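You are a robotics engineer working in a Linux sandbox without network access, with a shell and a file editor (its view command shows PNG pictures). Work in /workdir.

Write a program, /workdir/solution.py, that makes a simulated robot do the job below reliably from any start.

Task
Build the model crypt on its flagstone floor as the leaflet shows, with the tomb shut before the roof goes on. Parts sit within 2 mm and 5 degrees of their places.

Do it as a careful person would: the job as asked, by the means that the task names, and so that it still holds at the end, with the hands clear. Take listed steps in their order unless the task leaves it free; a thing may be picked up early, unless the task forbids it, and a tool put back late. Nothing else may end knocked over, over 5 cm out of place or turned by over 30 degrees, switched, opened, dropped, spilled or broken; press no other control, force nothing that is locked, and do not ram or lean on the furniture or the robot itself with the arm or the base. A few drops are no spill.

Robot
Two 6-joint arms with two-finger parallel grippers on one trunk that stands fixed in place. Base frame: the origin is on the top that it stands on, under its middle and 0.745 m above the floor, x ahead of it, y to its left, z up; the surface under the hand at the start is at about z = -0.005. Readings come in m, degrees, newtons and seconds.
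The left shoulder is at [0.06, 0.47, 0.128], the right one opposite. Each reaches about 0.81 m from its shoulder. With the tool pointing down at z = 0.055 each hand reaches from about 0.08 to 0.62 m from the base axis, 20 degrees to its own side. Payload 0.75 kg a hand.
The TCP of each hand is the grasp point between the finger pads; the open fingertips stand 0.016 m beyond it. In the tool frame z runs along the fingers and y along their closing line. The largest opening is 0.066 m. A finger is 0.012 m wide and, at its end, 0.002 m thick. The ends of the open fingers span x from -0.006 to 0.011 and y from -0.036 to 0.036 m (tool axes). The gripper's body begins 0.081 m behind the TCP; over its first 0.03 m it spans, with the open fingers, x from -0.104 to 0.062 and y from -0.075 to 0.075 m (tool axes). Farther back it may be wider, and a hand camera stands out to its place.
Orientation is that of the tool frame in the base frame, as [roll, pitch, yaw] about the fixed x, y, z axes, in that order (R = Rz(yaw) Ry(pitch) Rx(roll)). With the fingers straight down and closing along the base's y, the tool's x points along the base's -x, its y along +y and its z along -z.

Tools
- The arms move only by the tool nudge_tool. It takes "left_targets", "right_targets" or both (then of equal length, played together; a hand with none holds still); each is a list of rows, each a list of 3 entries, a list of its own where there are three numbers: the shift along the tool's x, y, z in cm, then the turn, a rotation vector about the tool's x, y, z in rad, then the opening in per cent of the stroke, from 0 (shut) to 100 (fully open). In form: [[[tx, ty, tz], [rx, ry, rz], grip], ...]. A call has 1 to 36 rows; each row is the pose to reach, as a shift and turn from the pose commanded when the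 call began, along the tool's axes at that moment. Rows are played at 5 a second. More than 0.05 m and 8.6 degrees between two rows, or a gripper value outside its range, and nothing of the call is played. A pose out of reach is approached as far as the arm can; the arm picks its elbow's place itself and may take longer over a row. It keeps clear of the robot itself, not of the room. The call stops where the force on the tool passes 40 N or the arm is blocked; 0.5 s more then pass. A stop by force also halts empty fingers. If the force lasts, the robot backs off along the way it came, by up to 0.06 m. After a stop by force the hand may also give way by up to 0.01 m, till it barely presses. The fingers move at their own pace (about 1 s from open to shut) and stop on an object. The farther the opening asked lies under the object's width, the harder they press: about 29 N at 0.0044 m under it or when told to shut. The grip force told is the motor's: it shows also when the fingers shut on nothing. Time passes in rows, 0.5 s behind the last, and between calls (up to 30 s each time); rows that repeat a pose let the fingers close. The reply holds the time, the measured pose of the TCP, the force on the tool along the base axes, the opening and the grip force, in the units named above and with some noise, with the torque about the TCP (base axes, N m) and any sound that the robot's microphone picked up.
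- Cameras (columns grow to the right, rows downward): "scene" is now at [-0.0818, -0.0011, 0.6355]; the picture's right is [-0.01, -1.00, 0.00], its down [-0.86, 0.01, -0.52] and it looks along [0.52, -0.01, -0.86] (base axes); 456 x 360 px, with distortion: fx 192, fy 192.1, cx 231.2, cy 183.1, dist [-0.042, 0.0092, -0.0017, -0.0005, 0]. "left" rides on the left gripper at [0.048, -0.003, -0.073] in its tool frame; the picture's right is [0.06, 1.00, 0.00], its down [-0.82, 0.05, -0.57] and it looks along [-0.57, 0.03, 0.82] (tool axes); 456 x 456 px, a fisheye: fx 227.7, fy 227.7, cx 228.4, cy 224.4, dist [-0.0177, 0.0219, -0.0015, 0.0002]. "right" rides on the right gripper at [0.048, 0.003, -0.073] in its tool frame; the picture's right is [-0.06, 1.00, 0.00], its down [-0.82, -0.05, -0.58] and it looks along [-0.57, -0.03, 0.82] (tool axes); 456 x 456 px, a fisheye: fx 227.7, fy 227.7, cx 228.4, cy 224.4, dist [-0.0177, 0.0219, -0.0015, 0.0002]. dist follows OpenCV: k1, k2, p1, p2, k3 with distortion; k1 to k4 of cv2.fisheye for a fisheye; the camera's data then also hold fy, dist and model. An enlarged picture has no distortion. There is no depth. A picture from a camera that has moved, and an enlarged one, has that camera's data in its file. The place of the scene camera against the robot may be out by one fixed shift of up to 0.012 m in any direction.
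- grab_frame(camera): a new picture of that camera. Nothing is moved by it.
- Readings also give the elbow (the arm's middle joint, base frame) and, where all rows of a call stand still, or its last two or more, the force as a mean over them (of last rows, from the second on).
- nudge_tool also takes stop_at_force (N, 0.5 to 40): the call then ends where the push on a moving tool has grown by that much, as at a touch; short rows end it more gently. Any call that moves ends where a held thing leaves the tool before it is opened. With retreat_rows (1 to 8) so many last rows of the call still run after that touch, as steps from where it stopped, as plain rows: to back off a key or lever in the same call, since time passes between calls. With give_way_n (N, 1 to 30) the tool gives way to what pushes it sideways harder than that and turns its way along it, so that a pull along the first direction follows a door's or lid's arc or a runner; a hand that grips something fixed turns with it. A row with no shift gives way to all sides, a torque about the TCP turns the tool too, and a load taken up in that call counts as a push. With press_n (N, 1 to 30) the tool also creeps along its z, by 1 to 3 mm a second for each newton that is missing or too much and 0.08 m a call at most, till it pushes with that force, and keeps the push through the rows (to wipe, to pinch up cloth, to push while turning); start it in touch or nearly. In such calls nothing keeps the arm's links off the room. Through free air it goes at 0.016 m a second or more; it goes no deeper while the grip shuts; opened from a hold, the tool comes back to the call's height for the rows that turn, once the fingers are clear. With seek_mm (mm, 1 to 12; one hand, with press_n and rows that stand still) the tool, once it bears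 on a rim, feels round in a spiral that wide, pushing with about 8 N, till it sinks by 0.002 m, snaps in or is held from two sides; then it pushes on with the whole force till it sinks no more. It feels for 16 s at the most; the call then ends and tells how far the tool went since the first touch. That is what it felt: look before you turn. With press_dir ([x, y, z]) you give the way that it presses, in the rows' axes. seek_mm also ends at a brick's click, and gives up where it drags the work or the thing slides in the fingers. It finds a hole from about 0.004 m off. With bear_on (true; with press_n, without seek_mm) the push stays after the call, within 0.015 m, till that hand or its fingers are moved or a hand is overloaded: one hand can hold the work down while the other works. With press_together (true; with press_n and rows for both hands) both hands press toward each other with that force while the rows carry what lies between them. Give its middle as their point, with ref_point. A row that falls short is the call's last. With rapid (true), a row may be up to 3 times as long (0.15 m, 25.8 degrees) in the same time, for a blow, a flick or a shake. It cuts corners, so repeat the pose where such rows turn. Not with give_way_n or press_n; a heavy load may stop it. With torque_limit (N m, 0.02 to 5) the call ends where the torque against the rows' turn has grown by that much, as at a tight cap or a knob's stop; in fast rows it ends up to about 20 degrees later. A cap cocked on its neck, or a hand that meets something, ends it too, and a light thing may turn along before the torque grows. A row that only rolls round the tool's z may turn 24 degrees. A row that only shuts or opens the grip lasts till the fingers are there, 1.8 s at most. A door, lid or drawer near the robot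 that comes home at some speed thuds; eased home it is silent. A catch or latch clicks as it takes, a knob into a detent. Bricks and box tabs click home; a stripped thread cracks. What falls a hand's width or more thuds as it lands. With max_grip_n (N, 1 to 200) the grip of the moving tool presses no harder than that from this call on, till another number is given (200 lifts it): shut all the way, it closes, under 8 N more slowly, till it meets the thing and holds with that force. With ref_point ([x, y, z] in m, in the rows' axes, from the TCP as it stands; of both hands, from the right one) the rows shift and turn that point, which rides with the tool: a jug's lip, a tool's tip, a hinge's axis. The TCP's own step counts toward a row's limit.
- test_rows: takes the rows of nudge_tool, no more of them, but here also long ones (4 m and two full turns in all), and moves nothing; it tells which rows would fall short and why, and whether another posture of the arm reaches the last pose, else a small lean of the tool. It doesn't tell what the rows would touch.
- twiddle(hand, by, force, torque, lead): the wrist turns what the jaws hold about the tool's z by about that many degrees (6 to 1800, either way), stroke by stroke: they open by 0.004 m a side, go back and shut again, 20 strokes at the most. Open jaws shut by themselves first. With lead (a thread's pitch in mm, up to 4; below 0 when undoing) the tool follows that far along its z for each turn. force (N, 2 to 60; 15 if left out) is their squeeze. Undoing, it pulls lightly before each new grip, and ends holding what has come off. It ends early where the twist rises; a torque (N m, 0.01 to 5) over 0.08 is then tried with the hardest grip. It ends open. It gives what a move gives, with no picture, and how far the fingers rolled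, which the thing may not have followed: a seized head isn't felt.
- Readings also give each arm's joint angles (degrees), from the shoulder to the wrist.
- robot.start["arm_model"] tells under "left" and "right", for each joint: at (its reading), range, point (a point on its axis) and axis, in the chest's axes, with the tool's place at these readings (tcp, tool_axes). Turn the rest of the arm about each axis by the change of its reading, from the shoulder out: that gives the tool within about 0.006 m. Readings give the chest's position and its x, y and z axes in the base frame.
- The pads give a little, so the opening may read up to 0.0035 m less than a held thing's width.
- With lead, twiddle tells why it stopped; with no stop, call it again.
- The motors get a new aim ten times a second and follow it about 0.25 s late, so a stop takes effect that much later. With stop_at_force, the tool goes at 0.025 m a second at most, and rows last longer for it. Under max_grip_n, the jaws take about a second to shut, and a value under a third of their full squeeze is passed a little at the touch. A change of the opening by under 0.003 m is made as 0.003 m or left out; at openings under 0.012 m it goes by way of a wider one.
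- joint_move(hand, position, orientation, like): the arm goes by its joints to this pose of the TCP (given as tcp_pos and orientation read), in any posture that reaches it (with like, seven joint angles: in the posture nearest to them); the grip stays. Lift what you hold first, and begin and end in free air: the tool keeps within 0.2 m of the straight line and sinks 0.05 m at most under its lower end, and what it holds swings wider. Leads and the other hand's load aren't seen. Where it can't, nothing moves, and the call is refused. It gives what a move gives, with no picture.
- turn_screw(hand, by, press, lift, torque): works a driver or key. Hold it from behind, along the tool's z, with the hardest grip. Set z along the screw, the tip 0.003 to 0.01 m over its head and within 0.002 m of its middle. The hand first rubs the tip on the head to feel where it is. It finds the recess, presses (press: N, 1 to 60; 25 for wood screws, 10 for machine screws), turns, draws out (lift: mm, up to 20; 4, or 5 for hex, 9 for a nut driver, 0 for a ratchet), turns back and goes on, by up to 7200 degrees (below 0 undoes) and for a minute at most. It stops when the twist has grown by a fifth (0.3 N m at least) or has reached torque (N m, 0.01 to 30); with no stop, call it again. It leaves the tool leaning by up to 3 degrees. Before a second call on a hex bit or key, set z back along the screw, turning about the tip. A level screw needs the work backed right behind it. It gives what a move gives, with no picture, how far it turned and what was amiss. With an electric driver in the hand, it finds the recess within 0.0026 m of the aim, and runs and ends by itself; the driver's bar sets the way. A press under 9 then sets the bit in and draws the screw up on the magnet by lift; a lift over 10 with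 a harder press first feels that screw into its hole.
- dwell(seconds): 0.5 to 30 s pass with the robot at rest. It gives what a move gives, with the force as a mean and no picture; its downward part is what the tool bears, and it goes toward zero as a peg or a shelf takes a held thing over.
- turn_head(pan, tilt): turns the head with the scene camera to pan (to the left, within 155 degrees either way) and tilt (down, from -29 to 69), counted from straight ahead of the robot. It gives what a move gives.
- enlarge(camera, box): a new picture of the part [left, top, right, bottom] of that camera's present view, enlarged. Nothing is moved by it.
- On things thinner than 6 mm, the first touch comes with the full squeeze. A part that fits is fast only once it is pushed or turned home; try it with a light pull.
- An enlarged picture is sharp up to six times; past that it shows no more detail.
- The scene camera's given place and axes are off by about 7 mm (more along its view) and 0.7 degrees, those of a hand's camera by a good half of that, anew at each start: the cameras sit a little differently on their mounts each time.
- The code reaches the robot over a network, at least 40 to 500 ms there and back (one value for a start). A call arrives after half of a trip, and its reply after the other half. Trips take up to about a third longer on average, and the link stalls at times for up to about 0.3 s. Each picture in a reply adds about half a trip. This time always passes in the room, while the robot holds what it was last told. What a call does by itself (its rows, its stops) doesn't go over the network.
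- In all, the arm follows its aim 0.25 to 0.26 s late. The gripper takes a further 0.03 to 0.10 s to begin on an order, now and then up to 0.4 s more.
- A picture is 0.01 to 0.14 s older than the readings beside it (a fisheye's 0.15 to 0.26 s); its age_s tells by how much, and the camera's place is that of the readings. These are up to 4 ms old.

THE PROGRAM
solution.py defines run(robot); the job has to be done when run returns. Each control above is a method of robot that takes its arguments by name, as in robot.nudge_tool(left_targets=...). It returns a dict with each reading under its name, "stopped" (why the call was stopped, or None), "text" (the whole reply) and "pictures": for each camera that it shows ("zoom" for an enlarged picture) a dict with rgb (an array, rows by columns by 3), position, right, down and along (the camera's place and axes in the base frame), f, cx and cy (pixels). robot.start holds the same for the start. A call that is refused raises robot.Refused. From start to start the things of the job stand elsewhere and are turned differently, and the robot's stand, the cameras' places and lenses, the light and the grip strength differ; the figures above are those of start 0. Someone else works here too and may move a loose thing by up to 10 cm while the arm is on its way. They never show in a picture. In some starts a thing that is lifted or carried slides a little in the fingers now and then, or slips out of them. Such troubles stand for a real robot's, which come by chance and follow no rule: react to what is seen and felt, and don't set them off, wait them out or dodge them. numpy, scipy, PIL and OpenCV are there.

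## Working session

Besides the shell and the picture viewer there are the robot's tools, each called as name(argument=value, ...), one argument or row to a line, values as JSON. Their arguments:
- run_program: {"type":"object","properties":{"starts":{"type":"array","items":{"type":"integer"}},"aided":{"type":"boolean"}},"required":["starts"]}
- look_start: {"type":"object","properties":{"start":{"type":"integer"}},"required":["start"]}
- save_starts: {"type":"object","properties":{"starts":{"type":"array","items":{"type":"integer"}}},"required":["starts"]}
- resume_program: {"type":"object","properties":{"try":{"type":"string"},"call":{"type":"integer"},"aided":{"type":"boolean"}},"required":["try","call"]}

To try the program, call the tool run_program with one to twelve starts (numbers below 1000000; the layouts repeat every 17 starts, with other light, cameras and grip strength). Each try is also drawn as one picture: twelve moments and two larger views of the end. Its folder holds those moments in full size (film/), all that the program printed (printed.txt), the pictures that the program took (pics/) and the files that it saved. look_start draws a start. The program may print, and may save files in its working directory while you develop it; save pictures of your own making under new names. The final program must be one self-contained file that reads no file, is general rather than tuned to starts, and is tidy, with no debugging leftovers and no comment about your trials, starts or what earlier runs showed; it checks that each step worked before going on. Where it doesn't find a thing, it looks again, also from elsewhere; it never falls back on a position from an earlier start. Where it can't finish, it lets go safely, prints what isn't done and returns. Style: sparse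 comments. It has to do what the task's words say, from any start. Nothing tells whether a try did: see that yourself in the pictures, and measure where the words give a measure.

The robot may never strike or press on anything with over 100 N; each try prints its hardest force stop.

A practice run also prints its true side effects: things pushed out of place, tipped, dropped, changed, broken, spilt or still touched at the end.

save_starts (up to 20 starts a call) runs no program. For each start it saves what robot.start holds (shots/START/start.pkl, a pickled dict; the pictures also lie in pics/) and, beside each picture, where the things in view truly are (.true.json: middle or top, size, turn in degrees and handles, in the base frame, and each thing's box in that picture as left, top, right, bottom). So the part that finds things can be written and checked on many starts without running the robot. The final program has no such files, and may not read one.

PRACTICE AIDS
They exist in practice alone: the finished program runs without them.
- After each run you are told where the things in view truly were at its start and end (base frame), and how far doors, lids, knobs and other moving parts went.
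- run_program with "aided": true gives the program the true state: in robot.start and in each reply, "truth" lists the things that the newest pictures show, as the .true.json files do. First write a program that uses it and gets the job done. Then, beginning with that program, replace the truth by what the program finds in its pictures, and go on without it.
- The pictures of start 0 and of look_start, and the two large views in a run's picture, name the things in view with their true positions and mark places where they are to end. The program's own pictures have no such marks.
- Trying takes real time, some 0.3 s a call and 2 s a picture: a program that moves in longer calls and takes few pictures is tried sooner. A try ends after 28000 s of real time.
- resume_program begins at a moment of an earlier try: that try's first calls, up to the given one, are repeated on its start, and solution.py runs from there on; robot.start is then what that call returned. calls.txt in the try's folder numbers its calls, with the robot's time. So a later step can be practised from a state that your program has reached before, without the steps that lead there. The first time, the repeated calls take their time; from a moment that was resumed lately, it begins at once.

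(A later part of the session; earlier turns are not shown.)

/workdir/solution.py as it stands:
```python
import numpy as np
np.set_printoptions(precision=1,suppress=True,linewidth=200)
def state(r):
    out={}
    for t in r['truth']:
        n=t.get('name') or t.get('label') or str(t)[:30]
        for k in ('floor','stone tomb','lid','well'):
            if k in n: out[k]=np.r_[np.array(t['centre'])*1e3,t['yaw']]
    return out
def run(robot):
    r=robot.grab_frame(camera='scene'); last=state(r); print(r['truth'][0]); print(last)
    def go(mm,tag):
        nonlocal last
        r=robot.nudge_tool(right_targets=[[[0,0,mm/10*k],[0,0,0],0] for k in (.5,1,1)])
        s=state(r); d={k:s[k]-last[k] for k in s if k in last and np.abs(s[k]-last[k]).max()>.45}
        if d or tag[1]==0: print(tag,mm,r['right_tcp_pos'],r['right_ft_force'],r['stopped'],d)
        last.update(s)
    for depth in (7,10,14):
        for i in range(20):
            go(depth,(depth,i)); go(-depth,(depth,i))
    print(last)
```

```bash
cd /workdir && cp dev/final_045.py solution.py && wc solution.py && ls runs | tail -15 && head -30 runs/046_start145/printed.txt
```

```text
  2447  15442 119923 solution.py
042_start151
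042_start165
043_start145
044_start145
045_start152
045_start153
045_start154
045_start155
045_start156
045_start157
045_start158
045_start159
045_start160
045_start161
046_start145
{'name': 'crypt floor', 'centre': [0.321, 0.026, 0.014], 'size': [0.22, 0.15, 0.016], 'yaw': -93.0, 'tilt': 0, 'foot_top_z': [0.006, 0.022]}
{'floor': array([321.,  26.,  14., -93.]), 'stone tomb': array([328.,  64.,  31., -93.]), 'lid': array([329.,  50.,  50.,  82.]), 'well': array([324., -14.,  29., -32.])}
(7, 0) 7 [0.3226, -0.0422, 0.076] [0.4, -1.4, 6.4] None {'stone tomb': array([ 0.,  2., -3., -1.]), 'lid': array([ -4., -37., -14., -36.]), 'well': array([ 0.,  0.,  0., -1.])}
(7, 0) -7 [0.3225, -0.0423, 0.0761] [0.6, -0.4, 2.3] None {'lid': array([ 0.,  0.,  0., 65.])}
(7, 1) 7 [0.3226, -0.0422, 0.076] [0.2, 0.8, 6.7] None {'lid': array([  0.,   0.,   0., -70.])}
(7, 1) -7 [0.3226, -0.0421, 0.0761] [2.2, 1.7, 2.7] None {'lid': array([ 0.,  0.,  0., 35.])}
(7, 2) 7 [0.3226, -0.0421, 0.076] [0.6, -1.3, 5.4] None {'lid': array([0., 0., 0., 3.])}
(7, 2) -7 [0.3226, -0.0421, 0.0761] [-0.5, 1.2, 2.5] None {'lid': array([0., 0., 0., 1.])}
(7, 3) 7 [0.3226, -0.0421, 0.076] [0.3, -0.5, 6.4] None {'lid': array([ 0.,  0.,  0., -1.])}
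(7, 3) -7 [0.3222, -0.0427, 0.076] [-1.0, -1.7, 1.8] None {'lid': array([ 0.,  0.,  0., 34.])}
(7, 4) 7 [0.3225, -0.0423, 0.076] [0.6, 0.2, 7.5] None {'lid': array([  0.,   0.,   0., -50.])}
(7, 4) -7 [0.3223, -0.0424, 0.076] [0.5, -0.1, 0.9] None {'lid': array([ 0.,  0.,  0., 53.])}
(7, 5) 7 [0.3226, -0.0422, 0.076] [-0.9, -0.6, 6.8] None {'lid': array([  0.,   0.,   0., -77.])}
(7, 5) -7 [0.3218, -0.0431, 0.0761] [-0.8, -1.6, -0.2] None {'lid': array([ 0.,  0.,  0., 47.])}
(7, 6) 7 [0.3226, -0.042, 0.0761] [-0.3, -1.3, 6.1] None {'lid': array([  0.,   0.,   0., -44.])}
(7, 6) -7 [0.3223, -0.0424, 0.0762] [0.9, -0.6, 1.3] None {'lid': array([ 0.,  0.,  0., 73.])}
(7, 7) 7 [0.3226, -0.0419, 0.0761] [1.1, 1.3, 8.8] None {'lid': array([  0.,   0.,   0., -63.])}
(7, 7) -7 [0.3225, -0.0419, 0.0761] [1.0, 0.6, 3.6] None {'lid': array([ 0.,  0.,  0., 28.])}
(7, 8) 7 [0.3226, -0.0419, 0.0761] [-0.8, -1.2, 5.9] None {'lid': array([ 0.,  0.,  0., -6.])}
(7, 8) -7 [0.3225, -0.0419, 0.0761] [1.1, 1.8, 1.9] None {'lid': array([0., 0., 0., 6.])}
(7, 9) 7 [0.3226, -0.0419, 0.0761] [1.8, 1.8, 10.0] None {'lid': array([ 0.,  0.,  0., -6.])}
(7, 9) -7 [0.3221, -0.0427, 0.0761] [-1.6, -2.5, 0.3] None {'lid': array([ 0.,  0.,  0., 34.])}
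(7, 10) 7 [0.3226, -0.042, 0.0761] [0.0, 0.4, 7.8] None {'lid': array([  0.,   0.,   0., -44.])}
(7, 10) -7 [0.3225, -0.042, 0.0761] [0.0, -0.3, 2.6] None {'lid': array([ 0.,  0.,  0., 33.])}
(7, 11) 7 [0.3226, -0.042, 0.0761] [-0.6, 0.0, 6.0] None {'lid': array([  0.,   0.,   0., -57.])}
(7, 11) -7 [0.3219, -0.0431, 0.0759] [-2.0, -4.5, -0.4] None {'lid': array([ 0.,  0.,  0., 61.])}
(7, 12) 7 [0.3226, -0.042, 0.0758] [-0.9, -1.5, 4.8] None {'lid': array([  0.,   0.,   0., -22.])}
(7, 12) -7 [0.3225, -0.0421, 0.0758] [0.7, 0.8, 2.4] None {'lid': array([ 0.,  0.,  0., 39.])}
(7, 13) 7 [0.3226, -0.042, 0.0758] [0.5, 0.2, 7.3] None {'lid': array([  0.,   0.,   0., -73.])}
(7, 13) -7 [0.3223, -0.0424, 0.0758] [-0.5, -0.9, 0.3] None {'lid': array([ 0.,  0.,  0., 70.])}
```

```bash
cd /workdir && wc -l src/*.py && cat src/i_build.py
```

```text
   146 src/a_geom.py
    70 src/b_view.py
   164 src/c_shape.py
   158 src/d_parts.py
   120 src/d_parts2.py
   204 src/e_fit.py
   458 src/f_survey.py
   258 src/g_arm.py
   311 src/h_plan.py
   589 src/i_build.py
    41 src/z_dev.py
  2519 total


# ---------------------------------------------------------------- the job

def ball(centre, radius):
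    return centre + radius * unit(np.array(list(itertools.product((-1, 0, 1), repeat=3)), float))


def home(arm):
    """Aside, with the camera looking inward."""
    y = SHOULDER[arm.side][1]
    return pose((0.39, y, 0.22), rz(math.copysign(90, -y) * DEG) @ ry(math.pi))


def misfit(thing, T, ideal):
    """How far the thing at T is from the ideal pose: sideways and upward in mm, and in degrees."""
    ideal = thing.kind.nearest(ideal, T)
    shift = (apply(T, thing.shape.middle) - apply(ideal, thing.shape.middle)) / MM
    turn = delta(ideal, T)[3:] * (1, 1, thing.kind.fold != ROUND)
    return np.array([norm(shift[:2]), abs(shift[2]), norm(turn) / DEG])


class Builder:
    def __init__(self, robot):
        self.robot, self.bench, self.head = robot, Bench(), Head(robot)
        self.arms = [Arm(robot, side) for side in SHOULDER]
        self.overview, self.inspected = None, True
        self.troubles = (Trouble, robot.Refused, ValueError, cv2.error)

    # getting about

    def move(self, arm, T, opening=None):
        for other in self.arms:
            if other is not arm:
                self.park(other)
        arm.travel(route(arm, T, Terrain(self.bench, [arm.held])), opening=opening)
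        arm.bias = np.zeros(6)

    def park(self, arm):
        if norm(arm.T[:3, 3] - home(arm)[:3, 3]) > 0.04:
            arm.travel(route(arm, home(arm), Terrain(self.bench, [arm.held])))
        if arm.held:
            arm.held.T = arm.T @ arm.hold

    def look_at(self, arm, target, radius, distance, swing=0, tilt=20, roll=0):
        """Looks at the target with the hand's camera, as near to that distance and tilt as there is room for."""
        out = target - SHOULDER[arm.side]
        tilts = sorted(range(-40, 61, 5), key=lambda t: abs(t - tilt))
        turns = [rz(math.atan2(out[1], out[0]) + swing * DEG) @ ry((180 - t) * DEG) @ rz(roll * DEG) for t in tilts]
        poses = np.array([pose(target - R @ (arm.eye[:3, 3] + (distance + more) * unit((-0.3, 0, 0.95))), R)
                          for more in (0, 0.05, 0.12, 0.2, 0.3) for R in turns])
        q = arm.joints(poses)
        room = np.minimum(q - LIMITS[0] - (0, 0, 20 * DEG, 0, 0, 0), LIMITS[1] - q).min(1)
        slack = Terrain(self.bench).slack(poses, STROKE, 20, 20)
        k = np.argmax(np.minimum(room, 0.05) + 20 * np.minimum(slack, 0.01))
        self.move(arm, shifted(poses[k], EZ * max(-slack[k], 0)), STROKE)
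        return arm.look(ball(target, radius))

    # finding

    def survey(self):
        """Looks over the whole bench with the scene camera."""
        for arm in self.arms:
            self.park(arm)
        pts = np.mgrid[-0.01:0.65:0.02, -0.6:0.61:0.02, 0:1].reshape(3, -1).T
        self.overview = None  # frees its memory first
        self.overview = Overview(self.head.look(pts[np.abs(pts[:, 1]) < 0.36 + pts[:, 0]]))
        if self.bench.things:
            self.bench.recheck(self.overview)
        else:
            self.head.fix = self.bench.set_up(self.overview)
        self.bench.look_for_missing(self.overview)
        note('survey', keep('survey', self.overview.view, self, None), {k.name: self.bench.missing(k) for k in PARTS + (WALL_RACK, PILLAR_RACK) if self.bench.missing(k)}, [(t.name, round(float(t.score), 2)) for t in self.bench.things if 0 < t.score < .45 and not t.goal])  #dev

    def arm_near(self, spot, swing):
        return self.arms[int(spot[1] < swing / 200)]

    def glance(self, spot, radius, distance, swing, roll=0):
        arm = self.arm_near(spot, swing)
        spot = np.r_[max(spot[0], 0.13 - abs(spot[1]) / 3), spot[1:]]
        view = self.look_at(arm, spot, radius, distance, swing, 5, roll)
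        note('glance', spot / MM, keep('glance', view, self, arm))  #dev
        return Overview(view, self.overview, [(finger_shape(arm.width), arm.T)])

    def examine(self, spot, swing):
        self.bench.confirm([self.glance(spot, 0.07, 0.18, swing, swing + roll) for roll in (-115, 0, 115)])

    def verify(self, swing):
        """Takes a close look at parts that matched the scene's picture only weakly, or where that misled before."""
        for thing in [t for t in self.bench.things if t.kind.holds and not t.certain]:
            if self.bench.mistaken(thing, 0.03):
                self.bench.forget(thing)
                self.examine(thing.middle, swing)
            elif thing.score < 0.46:
                over = self.glance(thing.middle, thing.shape.radius + 0.025, 0.16, swing)
                try:
                    self.identify(self.arm_near(thing.middle, swing), over.view, thing)
                except Trouble:
                    self.bench.forget(thing)

    def hunt(self, swing):
        """Looks for missing parts with the hands' cameras, first where one was lost."""
        spots = [(x, y, MAT) for x in (0.14, 0.31, 0.48) for y in (-0.38, -0.19, 0, 0.19, 0.38)]
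        spots = [np.array(p) for p in spots if p[0] > 0.2 or 0 < abs(p[1]) < 0.3] + [self.bench.floor.middle]
        lost = [np.r_[t.middle[:2], MAT + 0.03] for t in self.bench.lost if self.bench.missing(t.kind)]
        for spot in lost + sorted(spots, key=lambda p: norm(p - sum(lost[:1]))):
            if self.bench.complete:
                return
            suspects = self.bench.suspects(self.glance(spot, 0.14, 0.29, swing))
            for place in [thing.middle for thing in suspects[:1] if thing.score > 0.27] + lost:
                if not self.bench.complete:
                    self.examine(place, swing)
            lost = []

    def calibrate(self, arm):
        """Learns where the hand truly is by looking at the floor from several sides."""
        floor, rng = self.bench.floor.T, np.random.default_rng(0)
        shape = self.bench.crypt()
        tiles = [pose((i * 19.6 * MM, j * 19.4 * MM, 0)) for i, j in itertools.product((-1, 0, 1), repeat=2)]
        for angles in ((0, 20, 0), (-15, 30, 70), (10, 30, 150), (15, 30, -70), (0, 45, -10),
                       (0, 10, 40), (-10, 35, -40), (20, 25, 20)):
            view = self.look_at(arm, floor[:3, 3], 0.13, 0.25 if arm.sightings else 0.28, *angles)
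            sights, L = [(view, self.cover(arm, *self.bench.built))], compact(arm.uncertainty(floor[:3, 3]))
            starts = [moved(floor, 0.7 * L @ rng.normal(size=6)) for _ in range(30 if len(arm.sightings) < 2 else 6)]
            fit = best([Fit(shape, T, L / 2, sights) for T in [floor] + starts])
            fit = best([Fit(shape, fit.T @ tile, spread(5, 2), sights, search=False) for tile in tiles])
            note('cal', arm.side, fit.score, delta(floor, fit.T) / U)  #dev
            if fit.score > 0.42:
                arm.learn(view, fit.T, floor, fit.L)
            if arm.calibrated:
                arm.find_tips()
                return
        raise Trouble("the %s hand does not see the floor" % arm.side)

    # measuring

    def cover(self, arm, *subjects):
        if arm.held:
            arm.held.T = arm.T @ arm.hold
        return self.bench.cover(*subjects) + [(finger_shape(arm.width), arm.T, 0.7 * MM)]

    def sight(self, arm, view, thing, T, L):
        """Fits the thing near T; L is the spread about its middle."""
        L = carried(L, -T[:3, :3] @ thing.shape.middle)
        return Fit(thing.shape, T, L, [(view, self.cover(arm, thing))], even=True)

    def strict_sight(self, arm, view, thing, T, L):
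        """As sight, but lines that aren't the thing's own count against it."""
        fit = self.sight(arm, view, thing, T, L)
        fit.score *= purity(view, thing, fit.T, self.cover(arm, thing))
        return fit

    def either_way(self, arm, view, thing, T, L, lead=0.01):
        """The better fit of the thing near T and of its twin."""
        return best([self.strict_sight(arm, view, thing, T @ twin, L) for twin in thing.kind.twins(T)], lead)

    def identify(self, arm, view, thing):
        """Measures a loose part afresh, which may lean or lie the other way round."""
        kind, flat = thing.kind, spread((3.5, 3.5, 1.5), (0.3, 0.3, 3))
        fits, starts = [], [thing.T]
        for shifts in (np.array(circle(5, 0, n=4) + [0 * EX]), ball(0, 10)):
            fits += [self.sight(arm, view, thing, shifted(kind.levelled(thing.T), d * MM), flat) for d in shifts]
            fit = self.either_way(arm, view, thing, kind.levelled(best(fits).T), flat)
            starts.append(fit.T)
            if fit.score > 0.47:
                break
        first = fit.score  #dev
        if fit.score < 0.48 or np.abs(thing.T[2, :3]).max() < 0.99:
            axes = rz(math.atan2(*thing.T[1::-1, 2]) if abs(thing.T[2, 2]) < 0.99 else yaw_of(thing.T)).T[:2]
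            starts += [kind.turned(thing.T, axis * angle * DEG) for axis in axes for angle in (-28, -14, 14, 28)]
        leaning = best([self.strict_sight(arm, view, thing, T, spread(4, 6)) for T in starts])
        if leaning.score > fit.score + 0.06:
            fit = best([fit, self.either_way(arm, view, thing, leaning.T, spread(1.5, 3))], 0.04)
        note('identify', thing.name, first, leaning.score, fit.share, delta(thing.T, fit.T) / U, keep('identify', view, self, arm, thing, fit.T))  #dev
        if fit.score < 0.34 or fit.share < 0.2:
            self.bench.mistakes.append(thing)
            raise Trouble("the %s is not where it was" % thing.name)
        thing.T, thing.certain = fit.T, True

    def check_neighbours(self, arm, view, thing):
        for other in self.bench.things:
            if other is not thing and not other.goal and other.kind not in (FLOOR, LEAFLET):
                if other.shape.distance(apply(inv(other.T), [thing.middle]))[0] < 0.05:
                    fit = self.sight(arm, view, other, other.T, spread(2.5, 1.5))
                    if fit.score > 0.42 and fit.share > 0.25:
                        other.T = fit.T

    def check_crypt(self, arm, view):
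        """Measures where the floor stands with all that is built on it."""
        floor, shape, sights = self.bench.floor.T, self.bench.crypt(), [(view, self.cover(arm, *self.bench.built))]
        fit = Fit(shape, floor, compact(np.c_[spread(1, 0.3), arm.uncertainty(floor[:3, 3])]), sights)
        if min(fit.score, fit.sureness) < 0.45:
            fit = best([fit, Fit(shape, floor, spread((4, 4, 2), (0.4, 0.4, 2)), sights)], 0.05)
        note('  crypt', fit.score, fit.sureness, fit.n, delta(floor, fit.T) / U)  #dev
        if fit.n < 60:
            return
        if fit.sureness > 0.27:
            self.bench.move_floor(fit.T)
        elif not (arm.held and self.side_sights(arm)):  # a held part may put the crypt in the shade
            raise Trouble("the floor is not where it was")

    def side_sights(self, arm):
        """The held part as another camera sees it across the fingers' pads, set true by the crypt."""
        def worth(viewer):
            eye = viewer.camera[:3, 3]
            shown = ~covered(eye, apply(thing.T, thing.shape.vertices), hand + self.cover(arm, thing))
            return shown.mean() * (0.2 + abs(unit(eye - thing.middle) @ arm.T[:3, 1]))

        thing, floor, hand = arm.held, self.bench.floor.T, [(HAND_BODY, arm.T, 4 * MM)]
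        viewer = max([self.head] + [other for other in self.arms if not other.held], key=worth)
        view = viewer.look(ball((thing.middle + floor[:3, 3]) / 2, 0.085 if viewer is self.head else 0.11))
        if viewer is not self.head:
            hand.append((finger_shape(viewer.width), viewer.T, 2 * MM))
        sights = [(view, hand + self.cover(arm, *self.bench.built))]
        fit = Fit(self.bench.crypt(), floor, spread(3.5, 0.5), sights)
        note('  side', getattr(viewer, 'side', 'head'), worth(viewer), fit.score, delta(floor, fit.T) / U)  #dev
        view.T = floor @ inv(fit.T) @ view.T
        return [(view, hand + self.cover(arm, thing))] if fit.sureness > 0.37 else []

    def check_hold(self, arm, view, more=()):
        """Measures how the part sits in the fingers."""
        def near(T, shift, turn):
            L = carried(spread((shift, 0.6, shift), (1.2, turn, 1.2), arm.T[:3, :3]), T[:3, 3] - pinch[:3, 3])
            return Fit(thing.shape, T, L, [(view, self.cover(arm, thing)), *more], even=True)

        thing, T, pinch = arm.held, arm.T @ arm.hold, arm.T @ pose(TIP - 4 * MM * EZ)
        fits = [near(T, 1, 1.5), near(T, 1, 6), near(T, 4, 6)]
        if fits[0].share < 0.2:
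            return
        edge_on = arm.width < 14 * MM and not more
        fit = best(fits, 0.08 if edge_on else 0.015)
        if fit.score < 0.42:
            slides = [pinch @ pose(EZ * z * MM, ry(a * DEG)) @ inv(pinch) for a in range(-75, 76, 15) for z in (0, 7)]
            fits += [near(slide @ T, 4, 6) for slide in slides]
            fit = best([fit] + [other for other in fits if other.n > 0.6 * fit.n], 0.06)
        note('  hold', fit.score, np.array([100 * f.score for f in fits[:3]]), fit.share, delta(arm.hold, inv(arm.T) @ fit.T) / U, *[keep('hold', v, self, arm, thing, fit.T) for v in [view] + [m[0] for m in more]])  #dev
        if fit.score < 0.26 or arm.shut:
            raise Trouble("the %s sits badly in the fingers" % thing.name)
        thing.T, arm.hold = fit.T, inv(arm.T) @ fit.T

    def check_present(self, arm, view, thing):
        """A part is gone if the edges show that it should hide."""
        floor = self.bench.floor.T
        edges = Edges(view, self.bench.crypt(thing), floor, 3, self.cover(arm, *self.bench.built), 10000)
        pts = apply(floor, edges.marks[:, PLACE])
        hidden = edges.weight * covered(view.T[:3, 3], pts, [(thing.shape, thing.T, -2 * MM)])
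        if hidden @ edges.support(np.zeros(6), 1.0).max(1) > 0.38 * (hidden.sum() + 10):
            self.bench.forget(thing)
            self.inspected = False
            raise Trouble("the %s is gone from its place" % thing.name)

    def check_seated(self, arm, view, thing):
        """How much the picture speaks for (up to 1) or against (down to -1) a part sitting in its place."""
        ideal = thing.kind.nearest(self.bench.floor.T @ thing.goal.T, thing.T)
        snug = self.either_way(arm, view, thing, ideal, spread((0.7, 0.7, 0.25), (0.5, 0.5, 2)), 0.04)
        fit = best([snug, self.either_way(arm, view, thing, thing.T, spread(2, 3.5), 0.04)], 0.06)
        ray = unit(thing.middle - view.T[:3, 3])
        depth = (apply(fit.T, thing.shape.middle) - apply(ideal, thing.shape.middle)) @ ray
        T = shifted(fit.T, -ray * np.clip(depth, -3 * MM, 3 * MM))  # one picture tells depth only roughly
        off = misfit(thing, T, ideal)
        note('  seated', thing.name, snug.score, fit.score, snug.share, off, depth / MM)  #dev
        if snug.share < 0.2:
            return 0
< truncated lines 276-290 >
....check_crypt(arm, view)
            for thing in parts:
                verdicts[thing] += self.check_seated(arm, view, thing)
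            parts = [t for t in parts if verdicts[t] < 0]
            note('INSPECT', [t.name for t in parts], keep('inspect', view, self, arm))  #dev
            if all(map(self.bench.locked, parts)):  # a part that sits well vouches for those that bear it
                break
        for thing in sorted(parts, key=lambda t: -GOALS.index(t.goal)):
            if verdicts[thing] < -0.5 and not self.bench.locked(thing):
                print("The %s is out of its place." % thing.name)
                thing.goal = None
        self.inspected = True

    # handling

    def hover(self, arm, T, pts, within):
        """Brings the tool down onto T through free air, again until the points that ride with it land true."""
        for tries in range(7):
            aim = moved(T, arm.bias)
            above = shifted(aim, EZ * 2.5 * MM)
            arm.follow(arm.line(arm.T, above) + arm.line(above, aim), pace=0.006)
            miss = apply(arm.T, pts) - apply(T, pts)
            arm.bias -= delta(T, arm.T) * (0.3, 0.3, 0.5, 0.3, 0.3, 0.3)
            if norm(arm.bias[:3]) > 9 * MM:
                raise Trouble("something is in the hand's way")
            if norm(miss * (1, 1, 0.3)).max() < within * (1 + 0.12 * tries):
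                break
        note('  hover', tries + 1, miss.mean(0) / MM, arm.bias / U)  #dev

    def lower(self, arm, T, bottom, give=4 * MM):
        """Sinks toward the height bottom over the tool pose T until the part bears; returns the height reached."""
        height = level = arm.T[2, 3] - T[2, 3]
        while level > bottom and height - level < give:
            level = max(min(level - 2 * MM, height - 8 * MM), bottom)
            arm.follow(arm.line(arm.T, moved(shifted(T, EZ * level), arm.bias)), pace=0.004)
            height = arm.T[2, 3] - T[2, 3]
            note('  lower', level / MM, delta(T, arm.T) / U)  #dev
        return height

    def approach(self, leg):
        """Measures the part from above. Returns the tier for the grasp, or None if what shows calls for a new plan."""
        arm, thing, planned = leg.arm, leg.thing, leg.start @ leg.G
        thing.T = leg.start
        tightest = np.clip(Terrain(self.bench, [thing]).tiers(planned[None], leg.width)[0], 1, len(TIERS) - 1)
        rise = np.clip(0.012 - Terrain(self.bench).slack(planned[None], STROKE, 7, 7)[0], 0.04, 0.1)
        if base_room(arm, planned[None], STROKE)[0] < 5 * MM:
            rise = 0.09
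        self.move(arm, shifted(planned, EZ * rise), STROKE)
        view = arm.look(ball(thing.middle, thing.shape.radius + 0.015))
        self.identify(arm, view, thing)
        if leg.goal and not thing.tries and np.all(misfit(thing, thing.T, leg.end) < (3, 3, 5)):  # it fell into place
            thing.goal, thing.tries = leg.goal, 1
            self.inspect()
            return None
        self.check_neighbours(arm, view, thing)
        T = thing.T @ leg.G
        tier = Terrain(self.bench, [thing]).tiers(T[None], leg.width)[0]
        if tier > tightest or norm(delta(planned, T)[3:]) > 10 * DEG or np.isinf(strain(arm, T[None], leg.width)[0]):
            return None
        return TIERS[tier]

    def pick(self, leg, tier):
        arm, thing, T = leg.arm, leg.thing, leg.thing.T @ leg.G
        above = shifted(T, EZ * (arm.T[2, 3] - T[2, 3] - 5 * MM))
        clear = apply(thing.T, thing.shape.vertices)[:, 2].max() - apply(T, TIP)[2] + 3 * MM
        tight = tier is not TIERS[0]
        near = shifted(T, EZ * (clear + 4 * MM)) if tight else T
        arm.travel(arm.line(arm.T, above) + arm.line(above, near), pace=0.012, wait=2,
                   opening=min(leg.width + 2 * tier.gap, STROKE))
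        if tight:
            self.hover(arm, shifted(T, EZ * clear), TIP[None], 1.1 * MM)
            arm.follow(arm.line(arm.T, moved(T, arm.bias)), pace=0.006)
        view = arm.look(ball(thing.middle, thing.shape.radius))
        fit = self.sight(arm, view, thing, thing.T, spread(1, (0.3, 0.3, 0.8)))
        note('  down', TIERS.index(tier), fit.score, delta(thing.T, fit.T) / U, delta(T, arm.T) / U)  #dev
        if fit.score < 0.28:
            raise Trouble("the %s is not between the fingers" % thing.name)
        if norm((fit.T @ leg.G - arm.T)[:3, 3]) > 1.8 * MM:
            self.hover(arm, fit.T @ leg.G, TIP[None], 1.4 * MM)
        error = delta(pose(TIP), inv(arm.T) @ fit.T @ leg.G @ pose(TIP))
        arm.grip(0)
        note('  grip', arm.width / MM, error / U)  #dev
        if not -4.5 * MM < arm.width - leg.width < 1.5 * MM:
            if arm.shut:
                self.bench.mistakes.append(thing)
            arm.grip(min(max(arm.width, leg.width) + 6 * MM, STROKE))
            raise Trouble("the fingers did not close on the " + thing.name)
        arm.held, arm.hold = thing, moved(pose(TIP), error * (1, 0, 1, 0, 1, 0)) @ pose(-TIP) @ inv(leg.G)

    def look_below(self, arm, end):
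        shape = arm.held.shape
        return arm.look(np.r_[apply(arm.T @ arm.hold, shape.vertices), ball(end[:3, 3], shape.radius + 0.025)])

    def guided(self, goal, thing):
        """The goal's pose, shifted and turned toward the parts that take the thing."""
        floor = self.bench.floor.T
        ideal = thing.kind.nearest(floor @ goal.T, thing.T)
        meant, found = [], []
        for host in (t for t in self.bench.things if t.goal in goal.hosts):
            place = host.kind.nearest(floor @ host.goal.T, host.T)
            pts = [(0, 0, 0.056)] if host.kind is PILLAR else apply(inv(place), ball(ideal[:3, 3], 0.02))
            meant += list(apply(place, pts))
            found += list(apply(host.T, pts))
        if not meant:
            return ideal
        a, b = meant - np.mean(meant, 0), found - np.mean(found, 0)
        turn = np.cross(a, b)[:, 2].sum() / (np.sum(a[:, :2] ** 2) + 1e-9)
        return moved(ideal, 0.7 * np.r_[(np.mean(found, 0) - np.mean(meant, 0))[:2], 0, 0, 0, turn])

    def take_aim(self, arm, goal, hosts=()):
        """The tool pose that seats the held part, and how far above their seat the part's corners are."""
        thing = arm.held
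        view = self.look_below(arm, self.bench.floor.T @ goal.T)
        self.check_crypt(arm, view)
        self.check_hold(arm, view, self.side_sights(arm))
        for host in self.bench.built:
            if host.goal in hosts and self.check_seated(arm, view, host) < -0.35 and not self.inspected:
                raise Trouble("the %s may be out of its place" % host.name)
        end = self.guided(goal, thing)
        T = end @ inv(arm.hold)
        if Terrain(self.bench, [thing]).slack(T[None], arm.width + MM)[0] < -3 * MM:
            raise Trouble("the %s slid too far in the fingers" % thing.name)
        return T, (apply(thing.T, thing.shape.vertices) - apply(end, thing.shape.vertices))[:, 2]

    def seat(self, arm, goal):
        """Pushes on as long as the part sinks, and tells whether it got home."""
        last, stalls = np.inf, 0
        while True:
            T, heights = self.take_aim(arm, goal)
            top, astray = heights.max(), delta(T, arm.T)[:2]
            note('  seat', top / MM, heights.mean() / MM, delta(T, arm.T) / U)  #dev
            stalls, last = stalls + (top > last - MM), min(top, last)
            if heights.mean() < (1.3 + 0.45 * stalls) * MM and top < 2.8 * MM:
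                self.lower(arm, T, -3.5 * MM)
                return True
            inside = top < max(goal.entry - 5 * MM, 2.8 * MM)
            if top > goal.entry - np.clip(norm(astray), 0.4 * MM, 1.2 * MM) or stalls > 2 * inside:
                return False
            arm.bias[:2] -= bool(stalls) * np.clip(astray, -MM, MM)
            self.lower(arm, T, max(top - (30 if inside else 7) * MM, -5 * MM), (4 + 3 * stalls) * MM)

    def insert(self, arm, goal, end):
        thing = arm.held
        self.move(arm, shifted(end @ inv(arm.hold), EZ * (goal.entry + 0.012)))
        foot = thing.shape.vertices[thing.shape.vertices[:, 2] < thing.shape.low[2] + MM]
        inward = unit((SHOULDER[arm.side] - end[:3, 3]) * (1, 1, 0))
        for attempt in range(12):
            T, _ = self.take_aim(arm, goal, goal.hosts)
            around = rz(2.4 * attempt) @ EX * 0.7 * MM * math.sqrt(max(attempt - 1, 0))
            self.hover(arm, shifted(T, around + EZ * (goal.entry + 2 * MM)), apply(arm.hold, foot), 0.85 * MM)
            self.inspected = False
            # In one quick stroke the part is in before the arm can stray; a pressed arm gives way outward.
            stroke = MM * inward + EZ * (T[2, 3] + goal.entry - 6.5 * MM - arm.T[2, 3])
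            arm.follow([arm.joints(moved(shifted(arm.T, stroke), arm.bias))])
            if self.seat(arm, goal):
                note('INSERTED', thing.name, attempt + 1)  #dev
                return
            arm.rise(T[2, 3] + goal.entry + 8 * MM - arm.T[2, 3], 0.004)
        raise Trouble("the %s does not go in" % thing.name)

    def release(self, arm):
        thing, T = arm.held, arm.T
        thing.T = T @ arm.hold
        tier = Terrain(self.bench, [thing]).tiers(shifted(T, 2 * MM * EZ)[None], arm.width + MM)[0]
        arm.follow([arm.q], rest=0)
        arm.held = None
        arm.grip(min(arm.width + MM + 2 * TIERS[min(tier, len(TIERS) - 1)].gap, STROKE), 3)
        arm.rise(0.045)

    def set_down(self, arm, T, rise):
        """Lowers the part onto the bench, which it should meet at the tool pose T."""
        end = T @ arm.hold
        self.move(arm, shifted(T, rise * EZ))
        with contextlib.suppress(Trouble):
            self.check_hold(arm, self.look_below(arm, end))
        T = end @ inv(arm.hold)
        if self.lower(arm, T, 8 * MM) < 12 * MM:
            self.lower(arm, T, -5 * MM, 2.5 * MM)
        self.release(arm)

    def carry_out(self, leg):
        arm, thing = leg.arm, leg.thing
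        note('LEG', arm.side, thing.name, 'to', leg.goal and leg.goal.T[:3, 3] / MM, leg.cost, np.arccos(-np.array([(X @ leg.G)[2, 2] for X in (leg.start, leg.end)]).clip(-1, 1)) / DEG)  #dev
        tier = self.approach(leg)
        if not tier:
            return
        self.pick(leg, tier)
        if self.bench.on_floor(thing):
            thing.goal, self.inspected = None, False
            arm.rise(0.06, 0.005)
        mishap(self, leg)  #dev
        if not leg.goal:
            self.set_down(arm, leg.end @ inv(arm.hold), 0.015)
            return
        self.insert(arm, leg.goal, leg.end)
        thing.goal, thing.tries = leg.goal, thing.tries + 1
        self.release(arm)
        view = arm.look(ball(thing.middle, thing.shape.radius + 0.025))
        self.check_crypt(arm, view)
        seated = self.check_seated(arm, view, thing)
        keep('seated', view, self, arm, thing, thing.T)  #dev
        if seated <= 0:
            self.inspect()

    # recovering

    def withdraw(self, arm):
        """Gets the hand off the work, and finds out whether it still holds its part."""
        if arm.halt:
            arm.back_off()
        elif arm.held and arm.T[2, 3] < 0.15:
            arm.rise(0.15 - arm.T[2, 3], 0.006)
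        if arm.held:
            arm.grip(0, 5)
            arm.held.goal, arm.held.T = None, arm.T @ arm.hold
            if arm.shut:
                print("The %s slipped out." % arm.held.name)
                self.bench.forget(arm.held)
                arm.held, self.inspected = None, False

    def put_away(self, arm):
        """Puts down what the hand holds. Neither that place nor that grasp is the first choice next time."""
        thing = arm.held
        place, T = way_down(arm, Terrain(self.bench, [thing]))
        self.bench.failures.append((T, 4))
        self.set_down(arm, T, 0.03)
        thing.T = place

    def take_stock(self, setbacks):
        """Frees the hands and finds everything, from other sides as the setbacks add up."""
        swing = (0, 25, -25)[setbacks // 2 % 3]
        for arm in self.arms:
            self.withdraw(arm)
        if setbacks and not self.bench.things:
            self.head = Head(self.robot, swing / 3)
        self.survey()
        for arm in self.arms:
            if arm.held:
                self.put_away(arm)
        for arm in self.arms[::-1]:
            if setbacks % 5 == 4:
                arm.unlearn()
            if not arm.calibrated:
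                self.calibrate(arm)
        self.verify(swing)
        self.hunt(swing)
        if not self.inspected and (self.bench.complete or setbacks > 2):
            self.inspect()

    # the whole

    def open_goals(self):
        done = [t.goal for t in self.bench.things]
        return [goal for goal in GOALS if goal not in done]

    def advance(self):
        """Makes one move of the leaflet's first unfinished step; all is inspected before the roof and at the end."""
        todo = self.open_goals()
        if not self.inspected and (not todo or todo[0].name == ROOF.name):
            self.inspect()
            return
        goals = [goal for step in STEPS for goal in step if todo[0] in step and goal in todo]
        leg = next_leg(self.bench, self.arms, goals)
        if leg.frees and not leg.frees.certain:
            self.bench.forget(leg.frees)
            self.bench.mistakes.append(leg.frees)
            self.examine(leg.frees.middle, 0)
            return
        try:
            self.carry_out(leg)
        except Trouble:
            place = leg.end if leg.arm.held else leg.start
            self.bench.failures.append((place @ leg.G, 4 if leg.arm.halt == OUT_OF_REACH else 0.7))
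            raise

    def build(self):
        fewest, setbacks, idle, upset = len(GOALS), 0, 0, True
        while idle < 30 and setbacks < 14 and (self.open_goals() or not self.inspected):
            idle += 1
            try:
                if upset:
                    self.take_stock(setbacks)
                    upset = False
                checkpoint(self)  #dev
                self.advance()
            except self.troubles as trouble:
                if not isinstance(trouble, Trouble): import traceback; print(traceback.format_exc())  #dev
                print("Looking again:", trouble)
                setbacks, upset = setbacks + 1, True
            if len(self.open_goals()) < fewest:
                fewest, setbacks, idle = len(self.open_goals()), 0, 0
                if self.bench.complete:
                    self.bench.lost = []

    def finish(self):
        for arm in 3 * self.arms:
            with contextlib.suppress(*self.troubles):
                self.withdraw(arm)
                if arm.held:
                    self.put_away(arm)
                self.park(arm)


def run(robot):
    builder = Builder(robot)
    builder = resumed(builder, robot)  #dev
    try:
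        builder.build()
    finally:
        builder.finish()
    left = builder.open_goals()
    print("Not done: " + ", ".join(goal.name for goal in left) if left else "The crypt is built.")
```

```bash
cd /workdir && sed -n 262,305p src/i_build.py; for s in 152 154 155 158 159; do echo == $s; cat runs/045_start$s/printed.txt; done
```

```text
        if snug.share < 0.2:
            return 0
        if fit.score < 0.4:
            self.check_present(arm, view, thing)
        if fit.score > 0.3:
            thing.T = T
        fine = fit.score > 0.24 and np.all(off < np.array((1.6, 1.8, 4)) * (1 if thing.tries < 3 else 1.25))
        return snug.share if fine else -snug.share

    def inspect(self):
        """Looks over the crypt, from more sides where there is doubt, and takes misplaced parts for loose again."""
        centre, parts = apply(self.bench.floor.T, (0, 0, 0.04)), self.bench.built[1:]
        near, far = sorted(self.arms, key=lambda a: norm(a.T[:3, 3] - centre))
        verdicts = dict.fromkeys(parts, 0)
        for arm, swing in ((near, 0), (near, 25), (far, 0)):
            view = self.look_at(arm, centre, 0.115, 0.21, swing, 20 + swing / 2)
            self.check_crypt(arm, view)
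            for thing in parts:
                verdicts[thing] += self.check_seated(arm, view, thing)
            parts = [t for t in parts if verdicts[t] < 0]
            note('INSPECT', [t.name for t in parts], keep('inspect', view, self, arm))  #dev
            if all(map(self.bench.locked, parts)):  # a part that sits well vouches for those that bear it
                break
        for thing in sorted(parts, key=lambda t: -GOALS.index(t.goal)):
            if verdicts[thing] < -0.5 and not self.bench.locked(thing):
                print("The %s is out of its place." % thing.name)
                thing.goal = None
        self.inspected = True

    # handling

    def hover(self, arm, T, pts, within):
        """Brings the tool down onto T through free air, again until the points that ride with it land true."""
        for tries in range(7):
            aim = moved(T, arm.bias)
            above = shifted(aim, EZ * 2.5 * MM)
            arm.follow(arm.line(arm.T, above) + arm.line(above, aim), pace=0.006)
            miss = apply(arm.T, pts) - apply(T, pts)
            arm.bias -= delta(T, arm.T) * (0.3, 0.3, 0.5, 0.3, 0.3, 0.3)
            if norm(arm.bias[:3]) > 9 * MM:
                raise Trouble("something is in the hand's way")
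            if norm(miss * (1, 1, 0.3)).max() < within * (1 + 0.12 * tries):
                break
        note('  hover', tries + 1, miss.mean(0) / MM, arm.bias / U)  #dev
== 152
Looking again: the plain wall is not between the fingers
The crypt is built.
== 154
Looking again: the pillar is not where it was
The lid is out of its place.
Looking again: no way is found to the lid
The tomb is out of its place.
The crypt is built.
== 155
Looking again: the tomb is not between the fingers
The crypt is built.
== 158
Looking again: no way is found to the tomb
Looking again: the arm stopped: out of reach
The crypt is built.
== 159
Looking again: the arm stopped: out of reach
The crypt is built.
```

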